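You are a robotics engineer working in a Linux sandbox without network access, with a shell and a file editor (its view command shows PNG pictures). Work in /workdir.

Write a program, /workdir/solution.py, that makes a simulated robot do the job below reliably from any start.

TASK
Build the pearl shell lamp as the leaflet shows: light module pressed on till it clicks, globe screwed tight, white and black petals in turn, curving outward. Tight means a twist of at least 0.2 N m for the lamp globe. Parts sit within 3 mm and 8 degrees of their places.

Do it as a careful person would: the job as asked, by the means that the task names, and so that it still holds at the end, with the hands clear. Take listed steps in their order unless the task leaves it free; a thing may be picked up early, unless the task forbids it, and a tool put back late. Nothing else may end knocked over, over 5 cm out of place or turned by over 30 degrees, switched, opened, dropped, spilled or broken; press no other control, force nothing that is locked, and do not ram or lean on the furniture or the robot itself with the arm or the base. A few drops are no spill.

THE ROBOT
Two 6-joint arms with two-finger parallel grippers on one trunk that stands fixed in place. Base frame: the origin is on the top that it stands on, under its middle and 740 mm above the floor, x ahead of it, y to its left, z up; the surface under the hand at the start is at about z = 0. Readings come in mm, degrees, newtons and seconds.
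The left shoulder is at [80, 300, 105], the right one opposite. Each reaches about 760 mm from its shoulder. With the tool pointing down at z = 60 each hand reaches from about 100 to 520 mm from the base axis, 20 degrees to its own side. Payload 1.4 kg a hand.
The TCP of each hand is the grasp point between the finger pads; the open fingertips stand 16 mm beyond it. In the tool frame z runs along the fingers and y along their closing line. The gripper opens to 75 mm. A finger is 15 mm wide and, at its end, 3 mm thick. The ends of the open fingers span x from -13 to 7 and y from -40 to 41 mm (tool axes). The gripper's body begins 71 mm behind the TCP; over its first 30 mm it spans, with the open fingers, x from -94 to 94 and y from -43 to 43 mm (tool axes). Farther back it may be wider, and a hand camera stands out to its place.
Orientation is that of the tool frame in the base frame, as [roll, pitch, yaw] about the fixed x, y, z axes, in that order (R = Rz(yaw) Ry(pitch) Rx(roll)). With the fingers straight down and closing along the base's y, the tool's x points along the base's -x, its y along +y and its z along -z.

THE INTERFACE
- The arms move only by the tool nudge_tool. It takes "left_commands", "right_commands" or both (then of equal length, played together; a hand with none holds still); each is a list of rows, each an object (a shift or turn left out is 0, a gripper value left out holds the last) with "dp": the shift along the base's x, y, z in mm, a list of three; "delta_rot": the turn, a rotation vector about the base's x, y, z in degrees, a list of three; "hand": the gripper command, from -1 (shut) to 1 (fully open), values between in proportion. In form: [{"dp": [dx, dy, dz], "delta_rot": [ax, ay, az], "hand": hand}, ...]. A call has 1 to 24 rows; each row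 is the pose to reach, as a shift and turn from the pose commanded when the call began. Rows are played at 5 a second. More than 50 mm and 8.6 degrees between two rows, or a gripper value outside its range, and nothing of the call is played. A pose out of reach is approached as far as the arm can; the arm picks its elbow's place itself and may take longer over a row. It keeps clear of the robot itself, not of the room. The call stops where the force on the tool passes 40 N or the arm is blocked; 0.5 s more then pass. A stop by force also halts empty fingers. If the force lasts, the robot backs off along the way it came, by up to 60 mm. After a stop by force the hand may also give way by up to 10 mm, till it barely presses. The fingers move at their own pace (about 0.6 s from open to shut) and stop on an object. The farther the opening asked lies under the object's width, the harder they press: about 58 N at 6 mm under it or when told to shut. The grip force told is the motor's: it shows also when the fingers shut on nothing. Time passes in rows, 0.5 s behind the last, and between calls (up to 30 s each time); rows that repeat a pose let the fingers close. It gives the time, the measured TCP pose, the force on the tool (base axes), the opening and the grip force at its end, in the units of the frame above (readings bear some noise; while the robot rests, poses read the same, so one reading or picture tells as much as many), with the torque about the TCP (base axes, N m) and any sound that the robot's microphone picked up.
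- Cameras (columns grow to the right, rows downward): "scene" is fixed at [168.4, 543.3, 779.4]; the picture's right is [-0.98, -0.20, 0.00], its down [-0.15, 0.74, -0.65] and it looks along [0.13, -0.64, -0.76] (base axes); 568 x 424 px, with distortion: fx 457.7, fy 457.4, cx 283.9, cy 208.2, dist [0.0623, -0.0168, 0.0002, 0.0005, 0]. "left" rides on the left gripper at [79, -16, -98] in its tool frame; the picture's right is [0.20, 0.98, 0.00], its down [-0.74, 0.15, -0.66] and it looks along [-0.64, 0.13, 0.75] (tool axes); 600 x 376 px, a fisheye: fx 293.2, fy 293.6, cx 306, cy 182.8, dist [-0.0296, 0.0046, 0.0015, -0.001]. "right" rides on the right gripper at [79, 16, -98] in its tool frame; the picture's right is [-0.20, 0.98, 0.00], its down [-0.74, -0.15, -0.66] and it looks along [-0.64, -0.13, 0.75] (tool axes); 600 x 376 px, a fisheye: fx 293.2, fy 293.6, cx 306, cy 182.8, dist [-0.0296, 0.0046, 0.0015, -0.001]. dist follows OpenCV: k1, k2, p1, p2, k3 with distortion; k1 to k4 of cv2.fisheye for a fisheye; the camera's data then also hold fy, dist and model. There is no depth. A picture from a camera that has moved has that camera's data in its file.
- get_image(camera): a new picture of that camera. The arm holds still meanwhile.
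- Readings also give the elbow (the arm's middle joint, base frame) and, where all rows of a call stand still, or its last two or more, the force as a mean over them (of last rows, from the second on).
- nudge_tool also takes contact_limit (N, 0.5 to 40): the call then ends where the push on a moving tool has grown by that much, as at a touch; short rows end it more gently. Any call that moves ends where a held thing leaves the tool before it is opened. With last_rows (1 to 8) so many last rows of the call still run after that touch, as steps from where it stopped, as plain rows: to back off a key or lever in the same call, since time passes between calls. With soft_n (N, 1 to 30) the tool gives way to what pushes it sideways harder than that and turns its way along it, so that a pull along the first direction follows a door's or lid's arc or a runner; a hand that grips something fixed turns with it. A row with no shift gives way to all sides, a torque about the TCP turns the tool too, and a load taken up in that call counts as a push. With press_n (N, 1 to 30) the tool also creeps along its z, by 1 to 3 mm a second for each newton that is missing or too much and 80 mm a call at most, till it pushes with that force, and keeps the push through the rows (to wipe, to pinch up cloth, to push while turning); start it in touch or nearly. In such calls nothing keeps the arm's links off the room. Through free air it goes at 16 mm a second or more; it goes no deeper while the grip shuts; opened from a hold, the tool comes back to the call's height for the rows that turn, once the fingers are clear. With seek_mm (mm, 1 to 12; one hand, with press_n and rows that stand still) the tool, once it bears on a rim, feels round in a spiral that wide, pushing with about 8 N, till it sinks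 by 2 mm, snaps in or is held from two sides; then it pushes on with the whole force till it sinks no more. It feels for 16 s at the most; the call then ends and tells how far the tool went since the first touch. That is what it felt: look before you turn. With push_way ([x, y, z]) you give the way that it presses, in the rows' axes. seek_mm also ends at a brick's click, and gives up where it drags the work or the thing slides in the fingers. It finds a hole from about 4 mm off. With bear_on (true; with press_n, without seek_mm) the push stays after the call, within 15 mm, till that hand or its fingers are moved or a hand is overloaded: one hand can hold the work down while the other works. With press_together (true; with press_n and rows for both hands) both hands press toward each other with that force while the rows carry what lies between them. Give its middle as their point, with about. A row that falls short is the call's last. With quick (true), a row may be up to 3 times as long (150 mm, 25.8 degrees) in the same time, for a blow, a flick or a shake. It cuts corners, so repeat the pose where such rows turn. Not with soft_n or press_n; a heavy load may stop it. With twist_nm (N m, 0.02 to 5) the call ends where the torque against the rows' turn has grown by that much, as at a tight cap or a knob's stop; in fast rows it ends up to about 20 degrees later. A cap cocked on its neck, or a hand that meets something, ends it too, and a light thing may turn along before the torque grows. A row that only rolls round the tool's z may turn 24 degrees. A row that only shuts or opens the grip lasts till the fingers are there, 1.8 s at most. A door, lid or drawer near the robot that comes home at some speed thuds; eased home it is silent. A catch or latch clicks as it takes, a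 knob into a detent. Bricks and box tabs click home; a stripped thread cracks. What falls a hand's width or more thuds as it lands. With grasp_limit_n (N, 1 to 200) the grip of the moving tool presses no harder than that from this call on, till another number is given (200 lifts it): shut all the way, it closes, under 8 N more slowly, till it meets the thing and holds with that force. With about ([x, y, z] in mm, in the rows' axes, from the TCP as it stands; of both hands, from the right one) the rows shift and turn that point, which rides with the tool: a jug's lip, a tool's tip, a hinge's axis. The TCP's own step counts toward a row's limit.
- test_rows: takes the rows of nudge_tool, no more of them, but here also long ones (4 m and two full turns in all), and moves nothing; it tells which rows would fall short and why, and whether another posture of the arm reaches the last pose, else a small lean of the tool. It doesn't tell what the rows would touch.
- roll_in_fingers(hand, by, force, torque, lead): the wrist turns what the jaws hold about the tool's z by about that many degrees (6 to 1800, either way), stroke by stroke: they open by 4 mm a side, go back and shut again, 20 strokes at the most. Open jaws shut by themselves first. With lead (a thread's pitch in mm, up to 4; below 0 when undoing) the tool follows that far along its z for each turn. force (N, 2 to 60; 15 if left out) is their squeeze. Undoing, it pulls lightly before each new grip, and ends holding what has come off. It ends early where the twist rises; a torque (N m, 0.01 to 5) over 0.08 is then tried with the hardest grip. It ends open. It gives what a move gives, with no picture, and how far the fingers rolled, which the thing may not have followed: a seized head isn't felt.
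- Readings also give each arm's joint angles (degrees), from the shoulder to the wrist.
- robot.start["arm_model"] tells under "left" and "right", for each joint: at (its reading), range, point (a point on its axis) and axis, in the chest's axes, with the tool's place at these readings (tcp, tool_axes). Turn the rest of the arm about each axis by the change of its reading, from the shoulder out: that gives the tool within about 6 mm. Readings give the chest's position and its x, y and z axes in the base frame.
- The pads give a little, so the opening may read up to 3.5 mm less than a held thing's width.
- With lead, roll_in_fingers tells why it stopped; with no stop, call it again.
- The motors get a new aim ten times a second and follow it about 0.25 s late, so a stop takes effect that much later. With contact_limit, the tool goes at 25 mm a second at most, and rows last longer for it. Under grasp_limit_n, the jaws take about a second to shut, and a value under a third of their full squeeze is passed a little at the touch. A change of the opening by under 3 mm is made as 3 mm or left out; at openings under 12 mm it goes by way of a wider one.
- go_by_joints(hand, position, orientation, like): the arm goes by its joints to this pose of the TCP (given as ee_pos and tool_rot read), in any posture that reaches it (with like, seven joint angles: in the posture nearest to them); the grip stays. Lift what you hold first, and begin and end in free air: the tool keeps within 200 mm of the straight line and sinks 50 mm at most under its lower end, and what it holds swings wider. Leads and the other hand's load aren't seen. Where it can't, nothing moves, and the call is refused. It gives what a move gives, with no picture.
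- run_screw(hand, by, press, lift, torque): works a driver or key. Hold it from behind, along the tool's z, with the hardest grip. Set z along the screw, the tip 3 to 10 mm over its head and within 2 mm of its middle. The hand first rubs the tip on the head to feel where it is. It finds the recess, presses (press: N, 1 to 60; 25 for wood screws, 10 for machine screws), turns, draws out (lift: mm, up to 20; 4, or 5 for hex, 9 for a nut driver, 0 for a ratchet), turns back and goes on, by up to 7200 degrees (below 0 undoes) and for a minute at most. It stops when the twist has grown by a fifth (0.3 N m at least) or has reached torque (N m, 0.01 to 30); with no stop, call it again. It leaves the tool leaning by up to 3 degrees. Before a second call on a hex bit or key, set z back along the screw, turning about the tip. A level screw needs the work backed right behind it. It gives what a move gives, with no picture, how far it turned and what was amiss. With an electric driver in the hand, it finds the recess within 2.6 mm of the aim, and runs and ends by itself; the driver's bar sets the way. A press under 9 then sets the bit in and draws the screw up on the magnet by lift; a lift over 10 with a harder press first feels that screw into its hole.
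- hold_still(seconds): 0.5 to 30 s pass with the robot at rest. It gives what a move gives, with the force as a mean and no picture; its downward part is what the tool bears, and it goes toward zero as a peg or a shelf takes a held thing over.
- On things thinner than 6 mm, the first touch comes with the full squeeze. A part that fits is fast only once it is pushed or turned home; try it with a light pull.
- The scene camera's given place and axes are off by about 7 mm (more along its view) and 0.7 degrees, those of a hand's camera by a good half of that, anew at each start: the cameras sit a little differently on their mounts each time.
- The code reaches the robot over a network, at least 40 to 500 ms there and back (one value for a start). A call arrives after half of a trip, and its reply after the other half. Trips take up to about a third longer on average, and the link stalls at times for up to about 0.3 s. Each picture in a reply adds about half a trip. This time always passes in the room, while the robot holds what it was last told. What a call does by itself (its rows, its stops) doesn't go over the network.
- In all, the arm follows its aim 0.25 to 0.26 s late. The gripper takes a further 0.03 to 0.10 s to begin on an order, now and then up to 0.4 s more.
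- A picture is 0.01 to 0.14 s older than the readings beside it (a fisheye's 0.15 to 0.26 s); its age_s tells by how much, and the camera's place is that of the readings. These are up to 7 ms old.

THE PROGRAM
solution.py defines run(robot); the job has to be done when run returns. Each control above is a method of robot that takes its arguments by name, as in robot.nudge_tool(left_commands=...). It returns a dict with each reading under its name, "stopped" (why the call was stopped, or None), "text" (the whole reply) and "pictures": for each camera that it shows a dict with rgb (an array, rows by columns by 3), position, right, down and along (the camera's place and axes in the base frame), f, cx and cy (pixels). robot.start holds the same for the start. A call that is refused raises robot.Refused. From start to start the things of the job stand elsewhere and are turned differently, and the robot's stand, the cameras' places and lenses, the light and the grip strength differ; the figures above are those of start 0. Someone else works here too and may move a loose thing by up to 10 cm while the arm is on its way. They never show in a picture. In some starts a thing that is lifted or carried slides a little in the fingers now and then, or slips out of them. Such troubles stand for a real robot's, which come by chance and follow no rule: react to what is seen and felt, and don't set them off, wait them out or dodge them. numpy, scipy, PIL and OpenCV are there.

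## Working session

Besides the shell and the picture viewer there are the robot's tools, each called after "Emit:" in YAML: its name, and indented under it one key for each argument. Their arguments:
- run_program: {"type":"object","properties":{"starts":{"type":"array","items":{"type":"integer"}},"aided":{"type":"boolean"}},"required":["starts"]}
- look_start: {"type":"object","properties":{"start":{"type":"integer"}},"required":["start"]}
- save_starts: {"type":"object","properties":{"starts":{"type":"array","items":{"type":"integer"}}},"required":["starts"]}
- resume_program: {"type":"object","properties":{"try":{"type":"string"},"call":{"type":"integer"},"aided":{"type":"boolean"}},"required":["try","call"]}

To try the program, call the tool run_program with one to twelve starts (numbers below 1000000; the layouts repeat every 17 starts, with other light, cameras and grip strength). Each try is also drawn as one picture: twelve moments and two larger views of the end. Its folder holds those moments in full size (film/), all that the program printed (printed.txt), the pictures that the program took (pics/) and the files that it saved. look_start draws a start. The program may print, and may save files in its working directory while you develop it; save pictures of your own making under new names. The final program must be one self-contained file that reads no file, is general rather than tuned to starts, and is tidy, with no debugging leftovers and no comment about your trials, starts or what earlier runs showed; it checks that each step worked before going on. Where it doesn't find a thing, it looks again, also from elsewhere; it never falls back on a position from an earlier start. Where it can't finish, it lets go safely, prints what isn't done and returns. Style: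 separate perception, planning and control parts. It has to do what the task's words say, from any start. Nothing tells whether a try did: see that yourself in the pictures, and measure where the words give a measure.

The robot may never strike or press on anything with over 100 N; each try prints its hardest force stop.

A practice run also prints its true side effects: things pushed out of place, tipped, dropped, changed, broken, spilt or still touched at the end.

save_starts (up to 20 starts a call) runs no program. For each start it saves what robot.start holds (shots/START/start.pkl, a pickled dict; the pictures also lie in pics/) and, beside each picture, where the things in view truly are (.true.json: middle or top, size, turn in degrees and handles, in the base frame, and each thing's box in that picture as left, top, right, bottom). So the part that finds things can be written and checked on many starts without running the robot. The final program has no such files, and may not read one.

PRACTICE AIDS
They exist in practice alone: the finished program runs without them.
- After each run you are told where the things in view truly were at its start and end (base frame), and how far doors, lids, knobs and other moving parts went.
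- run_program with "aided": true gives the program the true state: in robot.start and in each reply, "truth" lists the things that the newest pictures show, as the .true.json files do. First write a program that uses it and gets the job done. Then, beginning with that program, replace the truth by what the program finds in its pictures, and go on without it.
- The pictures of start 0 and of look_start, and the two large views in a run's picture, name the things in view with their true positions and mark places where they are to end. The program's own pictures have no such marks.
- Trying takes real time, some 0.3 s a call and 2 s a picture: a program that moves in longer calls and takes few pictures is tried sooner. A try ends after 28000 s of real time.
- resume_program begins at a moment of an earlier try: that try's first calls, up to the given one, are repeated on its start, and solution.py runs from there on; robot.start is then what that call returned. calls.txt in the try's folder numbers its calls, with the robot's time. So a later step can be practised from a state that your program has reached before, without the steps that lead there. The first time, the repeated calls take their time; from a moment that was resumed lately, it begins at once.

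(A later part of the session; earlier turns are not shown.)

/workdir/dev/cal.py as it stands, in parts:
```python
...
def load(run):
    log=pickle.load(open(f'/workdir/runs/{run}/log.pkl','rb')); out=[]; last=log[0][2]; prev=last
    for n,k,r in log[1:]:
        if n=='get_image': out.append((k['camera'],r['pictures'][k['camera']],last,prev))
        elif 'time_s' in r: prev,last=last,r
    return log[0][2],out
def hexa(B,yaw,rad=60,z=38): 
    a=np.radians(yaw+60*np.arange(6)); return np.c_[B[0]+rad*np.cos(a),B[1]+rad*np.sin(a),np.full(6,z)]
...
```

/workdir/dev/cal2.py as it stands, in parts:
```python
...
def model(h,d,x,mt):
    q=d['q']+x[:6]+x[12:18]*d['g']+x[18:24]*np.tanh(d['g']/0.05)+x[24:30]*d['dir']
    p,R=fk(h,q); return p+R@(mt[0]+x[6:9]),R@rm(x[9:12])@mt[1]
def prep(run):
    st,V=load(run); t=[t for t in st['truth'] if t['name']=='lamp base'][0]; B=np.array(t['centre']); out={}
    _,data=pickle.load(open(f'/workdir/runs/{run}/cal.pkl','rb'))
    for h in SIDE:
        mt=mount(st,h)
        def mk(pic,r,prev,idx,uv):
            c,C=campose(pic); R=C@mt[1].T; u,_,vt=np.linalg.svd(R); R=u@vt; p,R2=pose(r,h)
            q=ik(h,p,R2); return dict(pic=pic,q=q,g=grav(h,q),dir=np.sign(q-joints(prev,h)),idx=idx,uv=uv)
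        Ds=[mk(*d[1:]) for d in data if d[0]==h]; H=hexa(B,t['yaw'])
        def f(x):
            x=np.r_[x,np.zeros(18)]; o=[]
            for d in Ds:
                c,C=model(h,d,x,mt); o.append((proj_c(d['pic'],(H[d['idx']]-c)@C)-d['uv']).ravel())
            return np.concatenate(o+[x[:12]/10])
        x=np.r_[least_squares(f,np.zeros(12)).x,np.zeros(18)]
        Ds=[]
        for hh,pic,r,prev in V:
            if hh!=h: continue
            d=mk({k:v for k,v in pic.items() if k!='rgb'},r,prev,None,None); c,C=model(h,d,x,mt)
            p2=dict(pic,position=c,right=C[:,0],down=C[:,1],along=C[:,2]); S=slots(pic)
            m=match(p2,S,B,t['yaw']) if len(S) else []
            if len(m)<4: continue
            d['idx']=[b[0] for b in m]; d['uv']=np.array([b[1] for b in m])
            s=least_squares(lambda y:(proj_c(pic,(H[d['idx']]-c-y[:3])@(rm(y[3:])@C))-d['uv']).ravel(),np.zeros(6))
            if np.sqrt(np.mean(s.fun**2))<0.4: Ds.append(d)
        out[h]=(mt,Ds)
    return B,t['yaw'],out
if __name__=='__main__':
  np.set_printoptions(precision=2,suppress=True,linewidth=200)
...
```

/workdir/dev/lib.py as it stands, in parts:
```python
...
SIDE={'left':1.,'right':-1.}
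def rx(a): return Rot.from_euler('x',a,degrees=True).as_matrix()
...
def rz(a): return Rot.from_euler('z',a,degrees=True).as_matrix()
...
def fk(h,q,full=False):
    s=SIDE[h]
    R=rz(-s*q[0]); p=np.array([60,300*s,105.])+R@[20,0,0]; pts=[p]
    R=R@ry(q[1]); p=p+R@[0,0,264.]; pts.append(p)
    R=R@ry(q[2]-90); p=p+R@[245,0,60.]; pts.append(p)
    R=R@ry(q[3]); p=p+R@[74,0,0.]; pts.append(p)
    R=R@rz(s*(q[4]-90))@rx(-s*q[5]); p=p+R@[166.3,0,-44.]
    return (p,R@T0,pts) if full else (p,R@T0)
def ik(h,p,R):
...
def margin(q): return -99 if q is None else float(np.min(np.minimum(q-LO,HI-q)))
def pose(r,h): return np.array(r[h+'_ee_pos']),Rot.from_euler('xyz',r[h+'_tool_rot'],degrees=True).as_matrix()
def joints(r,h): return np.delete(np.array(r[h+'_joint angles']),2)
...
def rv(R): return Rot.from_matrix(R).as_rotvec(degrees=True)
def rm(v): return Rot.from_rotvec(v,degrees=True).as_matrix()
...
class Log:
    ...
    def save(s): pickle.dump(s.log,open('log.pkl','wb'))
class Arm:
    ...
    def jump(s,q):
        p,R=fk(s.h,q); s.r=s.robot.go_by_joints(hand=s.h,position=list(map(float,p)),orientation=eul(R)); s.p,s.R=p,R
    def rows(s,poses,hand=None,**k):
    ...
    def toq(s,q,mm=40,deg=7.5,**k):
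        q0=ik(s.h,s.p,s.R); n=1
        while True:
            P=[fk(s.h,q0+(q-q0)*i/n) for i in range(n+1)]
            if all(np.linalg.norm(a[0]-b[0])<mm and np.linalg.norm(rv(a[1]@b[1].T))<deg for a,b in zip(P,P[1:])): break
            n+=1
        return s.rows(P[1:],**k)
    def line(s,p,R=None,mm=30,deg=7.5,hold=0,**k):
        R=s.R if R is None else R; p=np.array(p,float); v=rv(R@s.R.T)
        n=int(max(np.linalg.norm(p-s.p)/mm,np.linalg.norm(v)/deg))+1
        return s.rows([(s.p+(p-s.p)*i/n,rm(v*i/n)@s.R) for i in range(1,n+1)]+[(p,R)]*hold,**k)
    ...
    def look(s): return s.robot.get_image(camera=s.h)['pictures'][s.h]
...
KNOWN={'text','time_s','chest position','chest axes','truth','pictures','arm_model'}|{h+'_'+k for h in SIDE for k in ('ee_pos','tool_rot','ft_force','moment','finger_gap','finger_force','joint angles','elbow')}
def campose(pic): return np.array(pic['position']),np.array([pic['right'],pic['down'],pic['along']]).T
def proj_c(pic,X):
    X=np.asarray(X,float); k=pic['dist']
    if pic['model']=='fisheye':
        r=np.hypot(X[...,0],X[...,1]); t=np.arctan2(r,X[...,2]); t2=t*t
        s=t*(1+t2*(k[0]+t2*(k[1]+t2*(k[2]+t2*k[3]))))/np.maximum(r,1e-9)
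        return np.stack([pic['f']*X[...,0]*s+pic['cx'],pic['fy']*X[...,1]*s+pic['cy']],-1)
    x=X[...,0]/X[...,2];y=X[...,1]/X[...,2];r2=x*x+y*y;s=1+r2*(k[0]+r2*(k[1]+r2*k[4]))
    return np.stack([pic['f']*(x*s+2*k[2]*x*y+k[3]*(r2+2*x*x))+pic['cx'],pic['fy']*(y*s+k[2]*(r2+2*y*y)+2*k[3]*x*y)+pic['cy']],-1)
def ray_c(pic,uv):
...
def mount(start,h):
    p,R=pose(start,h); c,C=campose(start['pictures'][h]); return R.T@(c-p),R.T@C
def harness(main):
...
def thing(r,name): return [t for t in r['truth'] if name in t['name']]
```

```bash
cd /workdir
cat > solution.py <<'E'
import sys; sys.path.insert(0,'/workdir/dev')
from lib import *
def main(robot):
    B=np.array(thing(robot.start,'base')[0]['centre'])+[0,0,12]
    rng=np.random.default_rng(2)
    for h in ('left','right'):
        a=Arm(robot,h); s=SIDE[h]; home=a.q.copy(); a.jump(home+[0,-10,0,0,0,0])
        mc,mC=mount(robot.start,h); pic=robot.start['pictures'][h]
        n=0
        while n<45:
            p=B+[rng.uniform(-150,150),rng.uniform(-100,200)*s,rng.uniform(60,200)]
            R=rm([rng.normal(0,30),rng.normal(-10,25),0])@rz(-s*40+rng.uniform(-120,120))@D
            q=ik(h,p,R)
            if margin(q)<3: continue
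            c=p+R@mc; C=R@mC
            pts=B+60*np.array([[np.cos(t),np.sin(t),0] for t in np.arange(12)*np.pi/6])
            uv=proj_c(pic,(pts-c)@C); d=c-B
            if uv[:,1].min()<12 or uv[:,1].max()>160 or np.abs(uv[:,0]-300).max()>240 or d[2]<0.62*np.linalg.norm(d) or np.linalg.norm(d)>290: continue
            q0=ik(h,a.p,a.R); ok=True
            for t in np.linspace(0,1,12):
                pp,RR,J=fk(h,q0+(q-q0)*t,True)
                box=pp+np.array([[x,y,z] for x in(-94,94) for y in(-70,70) for z in (-71,-130)]+[[0,40,16],[0,-40,16]])@RR.T
                if box[:,2].min()<80 or box[:,0].max()>560 or (box[:,1]*s).min()<-170 or box[:,0].min()<70: ok=False
            if not ok: continue
            n+=1
            a.toq(q); a.rows([(a.p,a.R)]*2); a.look()
        a.toq(home)
run=harness(main)
E
```

```text
(no output)
```

Emit:
run_program:
  starts: [30,49]
  aided: true

```text
start 30: the program ran to its end; ended at 506 s after 279 calls; force stops 0; side effects: none; picture: runs/009_start30/film.png
truly, at the start (base frame, mm): lamp base middle [305.0, 54.0, 31.0], turned 174.0 degrees; lamp battery middle [284.0, 215.0, 20.0], turned 153.0 degrees; white shell petal middle [224.0, 383.0, 10.0], turned -22.0 degrees; white shell petal middle [424.0, 452.0, 10.0], turned -48.0 degrees; white shell petal middle [402.0, 309.0, 10.0], turned 171.0 degrees; black shell petal middle [461.0, -212.0, 10.0], turned 29.0 degrees; black shell petal middle [319.0, -314.0, 10.0], turned -163.0 degrees; black shell petal middle [317.0, -126.0, 10.0], turned -12.0 degrees; light module middle [199.0, -139.0, 12.0], turned 4.0 degrees; lamp globe middle [127.0, 92.0, 29.0], turned 127.0 degrees; leaflet middle [632.0, 174.0, 133.0], turned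 -86.0 degrees; polished half shell middle [670.0, -350.0, 6.0], turned -90.0 degrees; polished half shell middle [610.0, -500.0, 6.0], turned -20.0 degrees
truly, at the end (base frame, mm): lamp base middle [305.0, 54.0, 31.0], turned 174.0 degrees; lamp battery middle [284.0, 215.0, 20.0], turned 153.0 degrees; white shell petal middle [224.0, 383.0, 10.0], turned -22.0 degrees; white shell petal middle [424.0, 452.0, 10.0], turned -48.0 degrees; white shell petal middle [402.0, 309.0, 10.0], turned 171.0 degrees; black shell petal middle [461.0, -212.0, 10.0], turned 29.0 degrees; black shell petal middle [319.0, -314.0, 10.0], turned -163.0 degrees; black shell petal middle [317.0, -126.0, 10.0], turned -12.0 degrees; light module middle [199.0, -139.0, 12.0], turned 4.0 degrees; lamp globe middle [127.0, 92.0, 29.0], turned 127.0 degrees; leaflet middle [632.0, 174.0, 133.0], turned -86.0 degrees; polished half shell middle [670.0, -350.0, 6.0], turned -90.0 degrees; polished half shell middle [610.0, -500.0, 6.0], turned -20.0 degrees

start 49: the program ran to its end; ended at 445 s after 277 calls; force stops 0; side effects: none; picture: runs/009_start49/film.png
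truly, at the start (base frame, mm): lamp base middle [328.0, -21.0, 31.0], turned -74.0 degrees; lamp battery middle [201.0, 203.0, 20.0], turned -63.0 degrees; white shell petal middle [394.0, 201.0, 10.0], turned -18.0 degrees; white shell petal middle [244.0, 135.0, 15.0], turned 81.0 degrees; white shell petal middle [144.0, 60.0, 10.0], turned 154.0 degrees; black shell petal middle [377.0, -399.0, 10.0], turned -145.0 degrees; black shell petal middle [76.0, -157.0, 10.0], turned 75.0 degrees; black shell petal middle [188.0, -248.0, 10.0], turned -161.0 degrees; light module middle [309.0, 129.0, 12.0], turned -8.0 degrees; lamp globe middle [497.0, -184.0, 29.0], turned 79.0 degrees; leaflet middle [588.0, 151.0, 133.0], turned -95.0 degrees; polished half shell middle [620.0, -400.0, 6.0], turned -90.0 degrees; polished half shell middle [560.0, -550.0, 6.0], turned -20.0 degrees
truly, at the end (base frame, mm): lamp base middle [328.0, -21.0, 31.0], turned -74.0 degrees; lamp battery middle [201.0, 203.0, 20.0], turned -63.0 degrees; white shell petal middle [394.0, 201.0, 10.0], turned -18.0 degrees; white shell petal middle [244.0, 135.0, 15.0], turned 81.0 degrees; white shell petal middle [144.0, 60.0, 10.0], turned 154.0 degrees; black shell petal middle [377.0, -399.0, 10.0], turned -145.0 degrees; black shell petal middle [76.0, -157.0, 10.0], turned 75.0 degrees; black shell petal middle [188.0, -248.0, 10.0], turned -161.0 degrees; light module middle [309.0, 129.0, 12.0], turned -8.0 degrees; lamp globe middle [497.0, -184.0, 29.0], turned 79.0 degrees; leaflet middle [588.0, 151.0, 133.0], turned -95.0 degrees; polished half shell middle [620.0, -400.0, 6.0], turned -90.0 degrees; polished half shell middle [560.0, -550.0, 6.0], turned -20.0 degrees
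```

```bash
cd /workdir/dev; sed -i 's/q=ik(h,p,R2); return dict/q=ik(h,c-R@mt[0],R); return dict/' cal2.py; python3 cal.py 009_start30 009_start49 >/dev/null; python3 cal2.py 009_start30 009_start49 | sed 's/  */ /g'
```

```text
009_start30 off+mount [43, 44] rms 0.9 base [-4.21 2.74 0.58 0.59 1.62]
 [ 0.06 -0.04 0.61 1.2 2.15 -1.12] | [ 2.96 -0.27 -7.42 -0.04 0.18 0.89]
 [-0.43 0.15 0.57 0.79 -0.43 5.87] | [ 9.01 3.85 -7.89 -0.57 -0.24 0.24]
009_start30 +grav [43, 44] rms 0.86 base [-3.13 1.37 0.38 0.6 1.21]
 [ 0.04 0.98 1.54 0.87 2.1 -1.54] | [ 3.85 -0.1 -7.99 0.12 -0.04 0.69] | [-0. -0.09 -0.23 0.47 -1.07 5.21]
 [-0.63 -0.51 -0.58 0.87 -0.42 5.92] | [ 8.82 3.87 -6.64 -0.52 -0.22 0.19] | [-0. 0.06 0.25 -0.09 0.55 -0.86]
009_start30 +gsign [43, 44] rms 0.84 base [-3.07 1.25 0.37 0.59 0.24]
 [ 0.02 0.54 1. 0.6 2.05 -1.5 ] | [ 3.78 -0.14 -7.77 0.06 -0.03 0.77] | [-0. -0.1 -0.3 0.43 -1.28 -0.77] | [-0. 0.54 1. 0.17 0.06 0.12]
 [-0.64 -0.3 0.08 0.52 -0.42 5.9 ] | [ 8.83 3.86 -6.22 -0.52 -0.22 0.19] | [-0. 0.06 0.16 0.01 0.45 1.78] | [-0. -0.3 0.08 0.15 0.05 -0.23]
009_start30 +dir [43, 44] rms 0.8 base [-2.8 1.05 0.39 0.65 -0.38]
 [ 0.03 0.62 1.1 0.65 2.08 -1.45] | [ 3.98 -0.22 -7.09 0.07 -0.05 0.82] | [-0. -0.11 -0.37 0.55 -0.92 -0.74] | [-0. 0.62 1.1 0.15 0.08 0.01] | [-0.05 0.04 0. -0.05 0.04 -0.08]
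 [-0.68 -0.3 0.11 0.36 -0.42 5.66] | [ 9.03 3.71 -6.36 -0.64 -0.25 0.34] | [ 0. 0.06 0.16 -0.14 0.67 1.31] | [ 0. -0.3 0.11 0.29 0.06 -0.09] | [-0.05 -0.03 -0.02 -0.06 0.01 0. ]
009_start49 off+mount [41, 44] rms 0.85 base [-3.88 0.71 0.09 0.9 -1.28]
 [-0.25 0.29 0.88 1.51 1.16 -0.9 ] | [ 4.43 -0.39 -5.55 0.05 0.61 0.4 ]
 [-0.08 0.32 0.5 1.19 1.11 -1.1 ] | [-4.8 -1.58 -0.96 -0.23 -0.01 0.95]
009_start49 +grav [41, 44] rms 0.81 base [-2.54 0.78 0.12 0.84 -3.71]
 [-0.45 1.5 0.38 1.52 1.11 -1.04] | [ 5.5 -0.47 -5.36 0.06 0.35 0.41] | [-0. -0.07 0.02 0.15 -0.44 1.1 ]
 [-0.2 0.59 -1.93 1.6 1.1 -1.2 ] | [-4.22 -1.53 3.54 -0.21 -0.08 0.91] | [-0. -0.03 0.36 0.23 1.26 -3.51]
009_start49 +gsign [41, 44] rms 0.78 base [-2.57 0.66 0.13 0.85 -3.13]
 [-0.46 0.71 -0.05 1.46 1.08 -1. ] | [ 5.38 -0.48 -5.3 0.03 0.35 0.43] | [-0. -0.06 0.09 0.01 -0.92 0.16] | [ 0. 0.71 -0.05 0.2 0.1 -0.01]
 [-0.21 -3.64 -1.28 1.82 1.11 -1.31] | [-4.32 -1.64 3.53 -0.28 -0.06 1. ] | [ 0. -0.03 0.46 0.11 0.59 0.86] | [-0. 4.2 -1.28 -0.04 0.15 -0.28]
009_start49 +dir [41, 44] rms 0.74 base [-2.44 0.62 0.09 0.8 -1.83]
 [-0.47 0.66 -0.11 1.7 1.03 -1.05] | [ 4.94 -0.43 -4.98 0.02 0.43 0.49] | [-0. -0.06 0.08 0.07 -1.12 0.13] | [ 0. 0.66 -0.11 0.09 0.14 -0.32] | [-0.06 0.01 -0.02 -0.06 -0.04 -0.18]
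 [-0.22 -3.58 -1.17 1.98 1.11 -1.33] | [-4.24 -1.64 3.08 -0.29 -0.1 1.01] | [-0. -0.04 0.37 0.11 0.57 0.76] | [-0. 4.27 -1.17 -0.04 0.15 -0.08] | [-0.02 -0.02 -0. -0.02 0.05 0.03]
```

```bash
cd /workdir/dev; cat > cal5.py <<'E'
from cal2 import *
np.set_printoptions(precision=2,suppress=True,linewidth=200)
# linearised general model, greedy selection
def frames(h,q):
    s=SIDE[h]; F=[(np.array([60,300*s,105.]),np.eye(3))]
    R=rz(-s*q[0]); p=F[0][0]+R@[20,0,0]; F.append((p,R))
    R=R@ry(q[1]); p=p+R@[0,0,264.]; F.append((p,R))
    R=R@ry(q[2]-90); p=p+R@[245,0,60.]; F.append((p,R))
    R=R@ry(q[3]); p=p+R@[74,0,0.]; F.append((p,R))
    R=R@rz(s*(q[4]-90)); F.append((p,R))
    return F
def cols(h,d,x,mt,H):
    c,C=model(h,d,x,mt); P=H[d['idx']]; u0=proj_c(d['pic'],(P-c)@C).ravel(); e=1e-3; out={}
    def tw(v,w,o):
        Rw=rm(np.array(w)*e); return (proj_c(d['pic'],(P-(o+Rw@(c-o)+e*np.array(v)))@(Rw@C)).ravel()-u0)/e
    q=d['q']+x[:6]; F=frames(h,q); s=SIDE[h]; p,R=fk(h,q)
    ax=[(F[0][0],np.array([0,0,-s])),(F[1][0],F[1][1][:,1]),(F[2][0],F[1][1][:,1]),(F[3][0],F[1][1][:,1]),(F[4][0],s*F[4][1][:,2]),(F[4][0],-s*R[:,2])]
    for j,(o,w) in enumerate(ax):
        J=tw([0,0,0],w,o); a=np.radians(d['q'][j])
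        out[f'off{j}']=J; out[f'gain{j}']=J*a; out[f'dir{j}']=J*d['dir'][j]; out[f'sin2{j}']=J*np.sin(2*a); out[f'cos2{j}']=J*np.cos(2*a); out[f'cos{j}']=J*np.cos(a)
        if j: out[f'grav{j}']=J*d['g'][j]; out[f'gs{j}']=J*np.tanh(d['g'][j]/0.03)
    for i,(o,A) in enumerate(F+[(c,R)]):
        for k in range(3):
            out[f'T{i}{"xyz"[k]}']=tw(A[:,k],[0,0,0],o); out[f'R{i}{"xyz"[k]}']=tw([0,0,0],A[:,k],o)
    cen=H.mean(0); out['rad']=(proj_c(d['pic'],(P+e*(P-cen)/60-c)@C).ravel()-u0)/e
    out['f']=(u0.reshape(-1,2)-[d['pic']['cx'],d['pic']['cy']]).ravel()/100
    return d['uv'].ravel()-u0,out
for run in sys.argv[1:]:
    B,yaw,out=pickle.load(open(f'/workdir/runs/{run}/cal2.pkl','rb')); H=hexa(B,yaw,60,38)
    for h in SIDE:
        mt,Ds=out[h]
        def f(y):
            x=np.r_[y,np.zeros(18)]; return np.concatenate([(proj_c(d['pic'],(H[d['idx']]-c)@C)-d['uv']).ravel() for d in Ds for c,C in [model(h,d,x,mt)]]+[y/5])
        x=np.r_[least_squares(f,np.zeros(12)).x,np.zeros(18)]
        L=[cols(h,d,x,mt,H) for d in Ds]; r=np.concatenate([l[0] for l in L]); A={k:np.concatenate([l[1][k] for l in L]) for k in L[0][1]}
        sel=[f'off{j}' for j in range(6)]+[a+'6'+b for a in 'TR' for b in 'xyz']
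        def fit(sel):
            M=np.array([A[k] for k in sel]).T; y=np.linalg.solve(M.T@M+0.01*np.eye(len(sel)),M.T@r); return np.sqrt(np.mean((r-M@y)**2)),y
        print(run,h,round(fit(sel)[0],2),end=': ')
        for it in range(9):
            k=min((k for k in A if k not in sel),key=lambda k:fit(sel+[k])[0]); sel.append(k); print(k,round(fit(sel)[0],2),end=', ')
        y=fit(sel)[1]; print('\n    ',y[:6]+x[:6],y[6:12]+x[6:12],y[12:])
E
python3 cal5.py 009_start30 009_start49
```

```text
009_start30 left 1.73: T0x 0.7, gs3 0.65, rad 0.61, R0y 0.57, T1z 0.53, cos0 0.49, gain5 0.47, dir3 0.46, T3x 0.46, 
     [ 0.72  0.78 -0.01  1.75  1.93 -0.62] [ 2.46 -0.54 -8.49 -0.27 -0.02  1.14] [11.14  0.14  0.15 -1.01 -7.74  0.58 -0.13 -0.02 -1.3 ]
009_start30 right 0.87: R0y 0.76, dir0 0.72, T1z 0.7, grav1 0.69, T0x 0.64, gs4 0.63, sin20 0.61, R2z 0.6, T5y 0.6, 
     [-0.4  -0.71  0.97  0.96 -0.45  6.2 ] [ 7.15  3.77 -8.31 -0.48 -0.02  0.13] [-0.86 -0.05 -6.    0.09  4.98  0.1   0.21 -0.38  1.06]
009_start49 left 1.38: T0x 0.77, rad 0.72, dir0 0.68, R3x 0.67, T1z 0.66, cos22 0.65, dir3 0.64, dir5 0.63, cos24 0.62, 
     [ 0.45  0.19 -0.1   2.92  1.44 -0.37] [ 5.06 -0.87 -5.04 -0.26  0.24  0.79] [11.38  0.46 -0.05 -0.31 -4.76 -0.1  -0.04 -0.1   0.14]
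009_start49 right 1.17: T0x 0.68, T4z 0.64, gs4 0.6, grav3 0.56, cos21 0.53, T4y 0.52, dir4 0.51, T2z 0.5, dir0 0.49, 
     [ 0.29  0.25 -0.13  1.76  1.12 -0.85] [-5.47 -1.49  0.64 -0.12 -0.17  0.82] [ 9.21 -2.74  0.14  0.38  0.21  0.96  0.04 -1.16 -0.02]
```

```bash
cd /workdir
cd dev; cat > prof.py <<'E'
from cal2 import *
import os
def views(run,z=38):
    fn=f'/workdir/runs/{run}/views.pkl'
    if os.path.exists(fn): return pickle.load(open(fn,'rb'))
    B,yaw,out=pickle.load(open(f'/workdir/runs/{run}/cal2.pkl','rb')); st,V=load(run); H=hexa(B,yaw,60,z); res=[]
    for h in SIDE:
        for d in out[h][1]:
            if len(d['idx'])<6: continue
            pic=[v[1] for v in V if np.allclose(v[1]['position'],d['pic']['position'])][0]; c,C=campose(pic)
            y=least_squares(lambda y:(proj_c(pic,(H[d['idx']]-c-y[:3])@(rm(y[3:])@C))-d['uv']).ravel(),np.zeros(6)).x
            res.append((h,pic,c+y[:3],rm(y[3:])@C))
    pickle.dump((B,yaw,res),open(fn,'wb')); return B,yaw,res
def samp(im,uv): 
    sh=uv.shape[:-1]; u=uv.reshape(-1,sh[-1],2).astype(np.float32)
    return cv2.remap(im,u[...,0],u[...,1],cv2.INTER_LINEAR).reshape(sh+im.shape[2:])
if __name__=='__main__':
    B,yaw,V=views('009_start49'); print(len(V))
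    rr=np.arange(0,95,.2); zz=np.arange(70,-10,-.2); acc=np.zeros((len(zz),len(rr))); n=0; top=0
    for h,pic,c,C in V[::2]:
        im=np.log(pic['rgb'].astype(np.float32)+10); gx=cv2.Sobel(im,-1,1,0); gy=cv2.Sobel(im,-1,0,1); g=np.minimum(np.sqrt((gx**2+gy**2).sum(2)),2.5)
        a0=np.arctan2(c[1]-B[1],c[0]-B[0])
        for a in a0+np.radians(np.arange(-180,180,15)):
            P=np.stack(np.broadcast_arrays(B[0]+rr[None]*np.cos(a),B[1]+rr[None]*np.sin(a),zz[:,None]),-1)
            acc+=samp(g,proj_c(pic,(P-c)@C))
    acc=(acc/acc.max())**2*255; o=cv2.applyColorMap(cv2.resize(acc,None,fx=2,fy=2).astype(np.uint8),cv2.COLORMAP_INFERNO)
    for r in range(0,95,10): cv2.line(o,(r*10,780),(r*10,800),(255,255,255)); cv2.putText(o,str(r),(r*10+2,795),0,.4,(255,255,255))
    for z in range(0,70,10): cv2.line(o,(0,(70-z)*10),(15,(70-z)*10),(255,255,255)); cv2.putText(o,str(z),(18,(70-z)*10+4),0,.4,(255,255,255))
    from scipy.ndimage import maximum_filter
    for i,j in np.argwhere((acc==maximum_filter(acc,9))&(acc>70)): print('r %.1f z %.1f v %d'%(rr[j],zz[i],acc[i,j]))
    # slot shape
    xs=np.arange(-15,15,.05); ys=np.arange(52,68,.05); S=[]
    for h,pic,c,C in V:
        for k in range(6):
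            a=np.radians(yaw+60*k); e=np.array([np.cos(a),np.sin(a),0]); t=np.array([-e[1],e[0],0])
            P=B*[1,1,0]+[0,0,38]+ys[:,None,None]*e+xs[None,:,None]*t; s=samp(pic['rgb'][...,0].astype(np.float32),proj_c(pic,(P-c)@C)); S.append(s/np.median(s))
    S=np.median(S,0); m=S<(1+S.min())/2; print('slot',m[160].sum()*.05,m[:,300].sum()*.05,S.min())
    o[20:340,340:940]=np.clip(S*200,0,255)[...,None]
    cv2.imwrite('/workdir/view/a.png',o)
E
python3 prof.py
```

```text
65
r 0.6 z 70.0 v 71
r 14.2 z 59.6 v 255
r 19.8 z 59.2 v 164
r 17.4 z 55.8 v 130
r 0.0 z 54.8 v 96
r 20.2 z 53.8 v 161
r 9.8 z 47.8 v 132
r 12.2 z 45.0 v 153
r 0.0 z 44.8 v 80
r 26.4 z 43.2 v 120
r 20.4 z 42.0 v 113
r 0.0 z 41.4 v 100
r 1.0 z 40.8 v 100
r 26.8 z 40.8 v 118
r 27.2 z 38.6 v 116
r 4.4 z 37.0 v 107
r 17.0 z 37.0 v 143
r 78.8 z 36.4 v 80
r 0.8 z 34.2 v 112
r 4.0 z 32.4 v 100
r 19.8 z 31.4 v 126
r 7.8 z 28.2 v 93
r 0.0 z 27.2 v 91
r 15.6 z 25.4 v 115
r 12.4 z 22.2 v 113
r 1.0 z 20.8 v 98
r 4.6 z 15.0 v 120
r 6.6 z 14.8 v 121
r 0.0 z 10.8 v 159
r 0.0 z 7.8 v 131
slot 16.05 5.15 0.12152611
```

View /workdir/view/a.png

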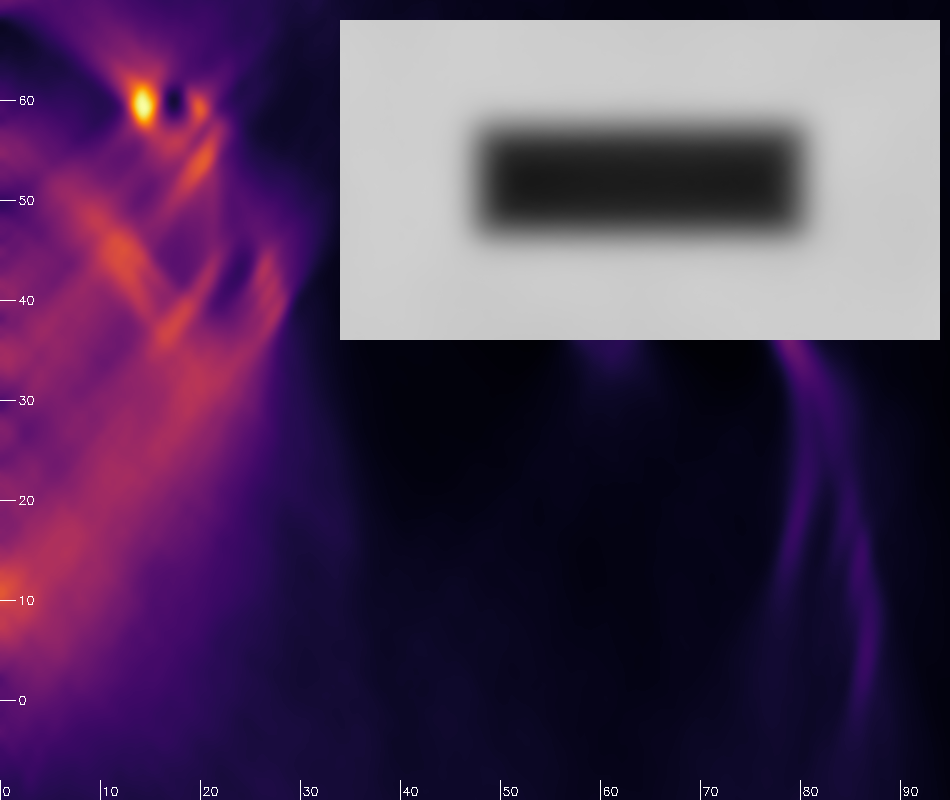

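```bash
cd /workdir
cd dev; cat > mkcal.py <<'E'
from cal2 import *
np.set_printoptions(precision=2,suppress=True,linewidth=200)
for run in sys.argv[1:]:
    B,yaw,out=pickle.load(open(f'/workdir/runs/{run}/cal2.pkl','rb')); H=hexa(B,yaw,60,40); res={}
    for h in SIDE:
        mt,Ds=out[h]
        def f(y):
            x=np.r_[y[:12],np.zeros(18)]; return np.concatenate([(proj_c(d['pic'],(H[d['idx']]-c-y[12:])@C)-d['uv']).ravel() for d in Ds for c,C in [model(h,d,x,mt)]]+[y/np.r_[1,1,1,2,2,4,5,5,5,1,1,1,7,7,7]])
        s=least_squares(f,np.zeros(15)); y=s.x; print(h,y,np.sqrt(np.mean(s.fun**2)))
        res[h]=dict(dq=y[:6],t=y[12:],c=mt[0]+y[6:9],C=rm(y[9:12])@mt[1],mt=mt)
    pickle.dump(res,open('/workdir/dev/cal_%s.pkl'%run.split('start')[1],'wb'))
E
python3 mkcal.py 009_start30 009_start49
cat >> lib.py <<'E'
import os,re
def startno(): return int(re.search(r'start(\d+)',os.getcwd()).group(1))
class CArm(Arm):
    """poses are true poses"""
    def __init__(s,robot,h,cal=None):
        s.cal=(cal or pickle.load(open(f'/workdir/dev/cal_{startno()}.pkl','rb')))[h]; Arm.__init__(s,robot,h)
    def true(s,p,R):
        p,R=fk(s.h,ik(s.h,p,R)+s.cal['dq']); return p+s.cal['t'],R
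    def qof(s,p,R):
        q=ik(s.h,np.array(p,float)-s.cal['t'],R); return None if q is None else q-s.cal['dq']
    def read(s,p,R): return fk(s.h,s.qof(p,R))
    @property
    def at(s): return s.true(*s.meas)
    @property
    def aim(s): return s.true(s.p,s.R)
    def go(s,p,R,**k):
        q=s.qof(p,R); assert margin(q)>0,(q,p); return s.toq(q,**k)
    def lin(s,p,R=None,mm=30,deg=7.5,hold=0,**k):
        p0,R0=s.aim; R=R0 if R is None else R; p=np.array(p,float); v=rv(R@R0.T)
        n=int(max(np.linalg.norm(p-p0)/mm,np.linalg.norm(v)/deg))+1
        P=[s.read(p0+(p-p0)*i/n,rm(v*i/n)@R0) for i in range(1,n+1)]
        return s.rows(P+P[-1:]*hold,**k)
    def rest(s,n=2): return s.rows([(s.p,s.R)]*n)
    def settle(s,p,R,tol=1.0,n=4):
        p=np.array(p,float)
        for i in range(n):
            s.rest(); e=p-s.at[0]
            if np.linalg.norm(e)<tol: break
            s.lin(s.aim[0]+0.8*e,R)
    def look(s):
        pic=Arm.look(s); c,C=campose(pic); mt=s.cal['mt']; R=Rot.from_matrix(C@mt[1].T).as_matrix(); p,R=s.true(c-R@mt[0],R)
        pic['c']=p+R@s.cal['c']; pic['C']=R@s.cal['C']; pic['p']=p; pic['R']=R; pic['h']=s.h; return pic
    def say(s,t=''):
        p,R=s.at; r=s.r; h=s.h
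        print(t,'t',r['time_s'],'p',p.round(1),'err',np.round(p-s.aim[0],1),np.round(rv(R@s.aim[1].T),1),'F',r[h+'_ft_force'],r[h+'_moment'],'gap',r[h+'_finger_gap'],r[h+'_finger_force'],{k:v for k,v in r.items() if k not in KNOWN and v is not None and 'allow' not in k})
def brief(r,name): return [(t['centre'],t['yaw'],t['tilt']) for t in thing(r,name)]
E
cat > ../solution.py <<'E'
import sys; sys.path.insert(0,'/workdir/dev')
from lib import *
def main(robot):
    rng=np.random.default_rng(3)
    for h,tgt,N in (('left',[224,383,10],14),('left',[127,92,29],6),('right',[319,-314,10],10),('right',[199,-139,12],4)):
        a=CArm(robot,h); B=np.array(tgt,float); pic=robot.start['pictures'][h]; n=0; seen=[]; tries=0
        while n<N and tries<200000:
            tries+=1
            R=rm([rng.normal(0,30),rng.normal(0,30),0])@rz(rng.uniform(-180,180))@D
            c=B-(R@a.cal['C'])@ray_c(pic,np.array([300+rng.uniform(-120,120),rng.uniform(50,110)]))*rng.uniform(95,150)
            p=c-R@a.cal['c']; q=a.qof(p,R)
            if margin(q)<3: continue
            d=(c-B)/np.linalg.norm(c-B)
            if any(d@e>np.cos(np.radians(45-tries/3000)) for e in seen): continue
            box=p+np.array([[x,y,z] for x in(-94,94) for y in(-50,50) for z in (-71,-130)]+[[0,40,16],[0,-40,16]])@R.T
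            if box[:,2].min()<tgt[2]+35 or (box[:,:2]-[60,300*SIDE[h]]).__pow__(2).sum(1).min()<90**2 or np.linalg.norm(box[:,:2],axis=1).min()<90: continue
            if any(np.linalg.norm(b[:2]-[305,54])<100 and b[2]<75 for b in box): continue
            q0=ik(h,a.p,a.R); up=np.array([0,-8,-12,0,0,0])
            if margin(q+up)<0: continue
            n+=1; seen.append(d)
            a.toq(q0+up); a.toq(q+up); a.toq(q); a.rest(); a.look()
        a.toq(ik(h,a.p,a.R)+up); a.toq(joints(robot.start,h))
run=harness(main)
E
```

```text
left [ 1.33 -0.25  0.54  1.97  1.93 -1.4   2.23 -2.48 -8.   -0.3   0.01  0.28 13.77 -0.02 -3.16] 0.665498383672276
right [-0.34  0.18  0.41  0.91 -0.49  6.31  7.96  4.47 -7.38 -0.33 -0.07  0.1   4.96 -3.34 -0.38] 0.745987174453893
left [ 0.5   0.31  0.03  2.99  0.87 -0.81  4.3  -2.05 -5.03 -0.3   0.24  0.17 12.69 -0.38 -2.52] 0.7525542626241778
right [ 0.34  0.17 -0.08  2.2   1.02 -0.13 -5.35 -2.84 -0.95 -0.14 -0.09  0.18  8.75 -0.48 -1.82] 0.650958811764633
```

Emit:
run_program:
  starts: [30]
  aided: true

```text
start 30: the program ran to its end; ended at 377 s after 180 calls; force stops 0; side effects: none; picture: runs/010_start30/film.png
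truly, at the start (base frame, mm): lamp base middle [305.0, 54.0, 31.0], turned 174.0 degrees; lamp battery middle [284.0, 215.0, 20.0], turned 153.0 degrees; white shell petal middle [224.0, 383.0, 10.0], turned -22.0 degrees; white shell petal middle [424.0, 452.0, 10.0], turned -48.0 degrees; white shell petal middle [402.0, 309.0, 10.0], turned 171.0 degrees; black shell petal middle [461.0, -212.0, 10.0], turned 29.0 degrees; black shell petal middle [319.0, -314.0, 10.0], turned -163.0 degrees; black shell petal middle [317.0, -126.0, 10.0], turned -12.0 degrees; light module middle [199.0, -139.0, 12.0], turned 4.0 degrees; lamp globe middle [127.0, 92.0, 29.0], turned 127.0 degrees; leaflet middle [632.0, 174.0, 133.0], turned -86.0 degrees; polished half shell middle [670.0, -350.0, 6.0], turned -90.0 degrees; polished half shell middle [610.0, -500.0, 6.0], turned -20.0 degrees
truly, at the end (base frame, mm): lamp base middle [305.0, 54.0, 31.0], turned 174.0 degrees; lamp battery middle [284.0, 215.0, 20.0], turned 153.0 degrees; white shell petal middle [224.0, 383.0, 10.0], turned -22.0 degrees; white shell petal middle [424.0, 452.0, 10.0], turned -48.0 degrees; white shell petal middle [402.0, 309.0, 10.0], turned 171.0 degrees; black shell petal middle [461.0, -212.0, 10.0], turned 29.0 degrees; black shell petal middle [319.0, -314.0, 10.0], turned -163.0 degrees; black shell petal middle [317.0, -126.0, 10.0], turned -12.0 degrees; light module middle [199.0, -139.0, 12.0], turned 4.0 degrees; lamp globe middle [127.0, 92.0, 29.0], turned 127.0 degrees; leaflet middle [632.0, 174.0, 133.0], turned -86.0 degrees; polished half shell middle [670.0, -350.0, 6.0], turned -90.0 degrees; polished half shell middle [610.0, -500.0, 6.0], turned -20.0 degrees
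```

```bash
cd /workdir/dev; cat >> lib.py <<'E'
def pics(run): return [r['pictures'][k['camera']] for n,k,r in pickle.load(open(f'/workdir/runs/{run}/log.pkl','rb')) if n=='get_image']
def P2(pic,X): return proj_c(pic,(np.asarray(X,float)-pic['c'])@pic['C'])
def samp(im,uv,m=cv2.INTER_LINEAR):
    sh=uv.shape[:-1]; u=uv.reshape(-1,sh[-1],2).astype(np.float32)
    return cv2.remap(im,u[...,0],u[...,1],m).reshape(sh+im.shape[2:])
def zoom(pic,X,mm=130,n=300):
    d=np.array(X,float)-pic['c']; d/=np.linalg.norm(d); r=np.cross(d,[0,0,1]); r/=np.linalg.norm(r); dn=np.cross(d,r)
    g=np.linspace(-mm/2,mm/2,n); return samp(pic['rgb'],P2(pic,X+g[None,:,None]*r+g[:,None,None]*dn),cv2.INTER_CUBIC)
def sheet(ims,cols,fn='a'):
    ims=list(ims)
    while len(ims)%cols: ims.append(ims[0]*0)
    cv2.imwrite(f'/workdir/view/{fn}.png',np.vstack([np.hstack(ims[k:k+cols]) for k in range(0,len(ims),cols)])[...,::-1])
E
python3 - <<'E'
from lib import *
P=pics('010_start30'); print(len(P))
T=[[224,383,10]]*14+[[127,92,29]]*6+[[319,-314,10]]*10+[[199,-139,12]]*4
sheet([zoom(p,t,120,230) for p,t in list(zip(P,T))[:32]],8)
E
```

```text
33
```

View /workdir/view/a.png

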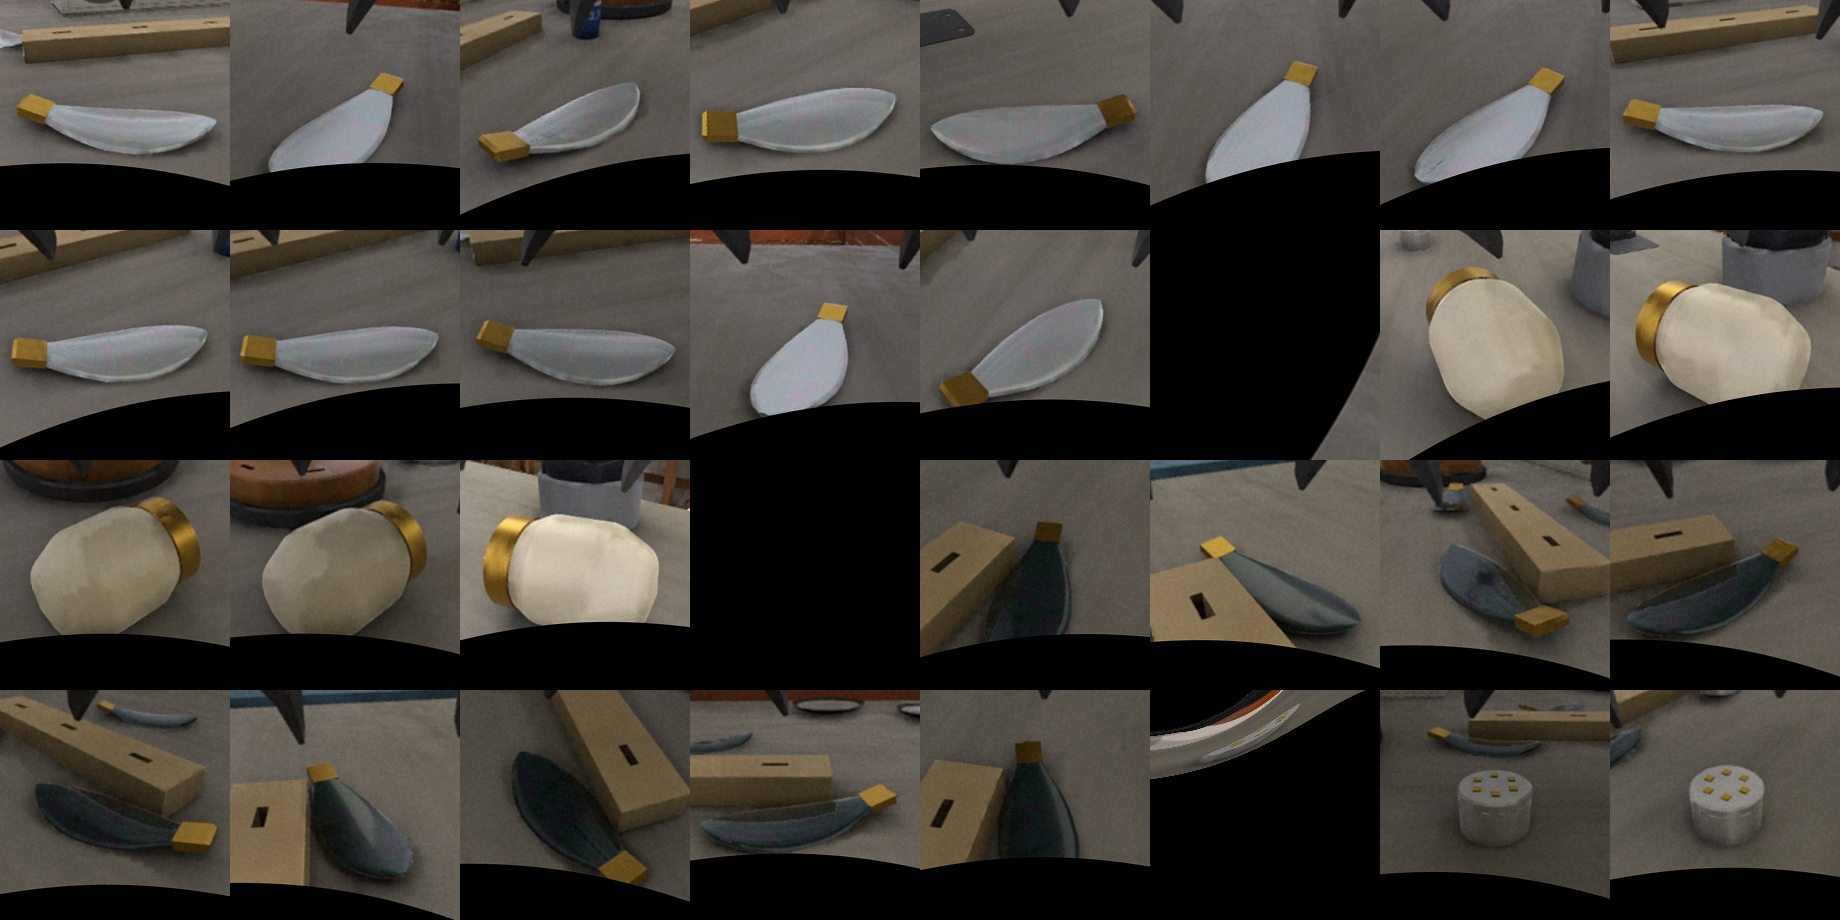

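```bash
cd /workdir/dev; cat > petfit.py <<'E'
from lib import *
from scipy.optimize import least_squares
from scipy.interpolate import CubicSpline
np.set_printoptions(precision=1,suppress=True,linewidth=200)
P=pics('010_start30')[:13]; T=np.array([224,383,10.])
N=480; MM=150
obs=[]; vis=[]
for p in P:
    d=T-p['c']; d/=np.linalg.norm(d); r=np.cross(d,[0,0,1]); r/=np.linalg.norm(r); dn=np.cross(d,r)
    im=cv2.GaussianBlur(zoom(p,T,MM,N),(0,0),1.2).astype(float); s=im.sum(2)+1
    valid=cv2.erode((s>60).astype(np.uint8),np.ones((15,15),np.uint8))>0
    tab=((im[...,0]-im[...,2])/s>0.26)
    bl=(im[...,2]-im[...,0])/s>-0.014
    m=((tab|bl)&(s>100)).astype(np.uint8); m=cv2.morphologyEx(m,cv2.MORPH_OPEN,np.ones((5,5),np.uint8)); m=cv2.morphologyEx(m,cv2.MORPH_CLOSE,np.ones((9,9),np.uint8))
    n,L,st,ce=cv2.connectedComponentsWithStats(m); i=L[N//2+20,N//2] or L[N//2,N//2]
    gm=np.where(cv2.dilate((L==i).astype(np.uint8),np.ones((25,25),np.uint8))>0,cv2.GC_PR_BGD,cv2.GC_BGD).astype(np.uint8); gm[L==i]=cv2.GC_PR_FGD; gm[cv2.erode((L==i).astype(np.uint8),np.ones((11,11),np.uint8))>0]=cv2.GC_FGD
    cv2.grabCut(im.astype(np.uint8),gm,None,np.zeros((1,65)),np.zeros((1,65)),3,cv2.GC_INIT_WITH_MASK); M=((gm==1)|(gm==3)).astype(np.uint8)
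    c=max(cv2.findContours(M,0,1)[0],key=len)[:,0]; c=c[valid[c[:,1],c[:,0]]][::4]
    t=cv2.morphologyEx((tab&(M>0)).astype(np.uint8),cv2.MORPH_OPEN,np.ones((5,5),np.uint8)); ct=max(cv2.findContours(t,0,1)[0],key=len)[:,0][::3]
    obs.append((p['c'],np.array([r,dn,d]),np.linalg.norm(T-p['c']),c.astype(float),ct.astype(float),im.astype(np.uint8)))
U=np.array([0,.12,.28,.45,.62,.78,.9,.97,1]); u=np.r_[np.linspace(0,.9,13),.94,.97,1]
def shape(x):
    tw,tt,tl,L,cup,th=x[:6]; w=CubicSpline(U,x[6:15])(u); y=CubicSpline([0,.25,.5,.75,1],x[15:20])(u); z=tl+(L-tl)*u
    a=np.linspace(-1,1,5); S=np.stack([np.stack([w[:,None]*a,y[:,None]+cup*(w[:,None]/21)**2*a*a+s*th/2,z[:,None]+0*a],-1) for s in (-1,1)],1).reshape(len(u),-1,3)
    tab=np.array([[i*tw/2,j*tt/2,k*tl] for i in(-1,1) for j in(-1,1) for k in(0,1)])
    return tab,S
DIR=np.array([[np.cos(a),np.sin(a)] for a in np.arange(90)*np.pi/45])
def sd(pts,Q): return ((pts@DIR.T)-(Q@DIR.T).max(0)).max(1)
def view(x,k):
    tab,S=shape(x); R=rz(x[23])@rx(x[24])@rz(x[25]); c,A,dist,*_=obs[k]
    def pr(X):
        Y=((X-[0,13.5,49])@R.T+x[20:23]-c)@A.T; return (Y[...,:2]/Y[...,2:]*dist+x[26+2*k:28+2*k]+MM/2)/MM*(N-1)
    return pr(tab),pr(S)
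def f(x):
    o=[]
    for k,ob in enumerate(obs):
        tab,S=view(x,k); d=[sd(ob[3],tab)]+[sd(ob[3],S[i:i+2].reshape(-1,2)) for i in range(len(u)-1)]
        o+=[np.min(d,0),sd(ob[4],tab)]
    return np.concatenate(o+[x[26:]*1.0,(x[20:23]-T)*.3,[(x[3]-98)*10,x[25]*3,(x[24]-108)*10,(x[5]-3)*2]])
best=None
for yaw in (-22,158):
    x=np.r_[15,4,16,98,3,3,7,12,18,21,20,16,10,5,1,0,2,8,16,27,T,yaw,108,0,np.zeros(2*len(obs))]
    if best is None or np.abs(f(x)).mean()<np.abs(f(best)).mean(): best=x
s=least_squares(f,best,loss='soft_l1',f_scale=1,max_nfev=25); x=s.x
print('tab w,t,l,L,cup,th',x[:6],'\nw',x[6:15],'\ny',x[15:20],'\npose',x[20:26],'\nshift',x[26:],np.median(np.abs(s.fun)))
tab,S=shape(x); print(np.c_[S[:,0,2],S[:,4,0],(S[:,2,1]+S[:,7,1])/2,(S[:,4,1]+S[:,9,1])/2].T)
np.save('petal.npy',x); ims=[]
for k,ob in enumerate(obs):
    tab,S=view(x,k); m=np.zeros((N,N),np.uint8)
    for Q in [tab]+[S[i:i+2].reshape(-1,2) for i in range(len(u)-1)]: cv2.fillConvexPoly(m,cv2.convexHull(Q.round().astype(np.int32)),1)
    im=ob[5].copy(); cv2.drawContours(im,cv2.findContours(m,0,1)[0],-1,(255,0,0),1)
    for q in ob[3].astype(int): im[q[1],q[0]]=(0,255,0)
    ims.append(im[110:390,30:450])
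sheet(ims[:12],4)
E
time python3 petfit.py
```

```text
tab w,t,l,L,cup,th [17.6  1.9 14.4 98.7 -0.1  0.7] 
w [ 8.1 12.2 17.2 20.  20.6 17.7 11.8  5.8  1.5] 
y [ 0.2  1.9  6.8 15.6 29.2] 
pose [226.7 382.3   9.4 -22.7 108.4  -0.1] 
shift [-0.4  0.3 -0.9 -0.9  2.  -1.5  0.6 -0.3 -0.4 -0.6  0.7 -0.6  0.8 -1.   0.6  0.1  0.7 -0.2  0.   0.3  1.  -0.3  0.2 -0.4  2.   0.1] 0.65528102600274
[[14.4 20.8 27.1 33.4 39.7 46.  52.4 58.7 65.  71.3 77.6 84.  90.3 93.6 96.2 98.7]
 [ 8.1 10.7 13.2 15.6 17.6 19.1 20.  20.6 20.7 20.2 18.6 15.9 11.8  8.9  5.8  1.5]
 [ 0.2  0.4  0.9  1.6  2.6  3.9  5.5  7.4  9.8 12.5 15.6 19.1 23.1 25.5 27.3 29.2]
 [ 0.1  0.4  0.8  1.5  2.5  3.8  5.4  7.3  9.6 12.3 15.5 19.  23.1 25.4 27.3 29.2]]
real	0m10.097s
user	0m12.275s
sys	0m0.152s
```

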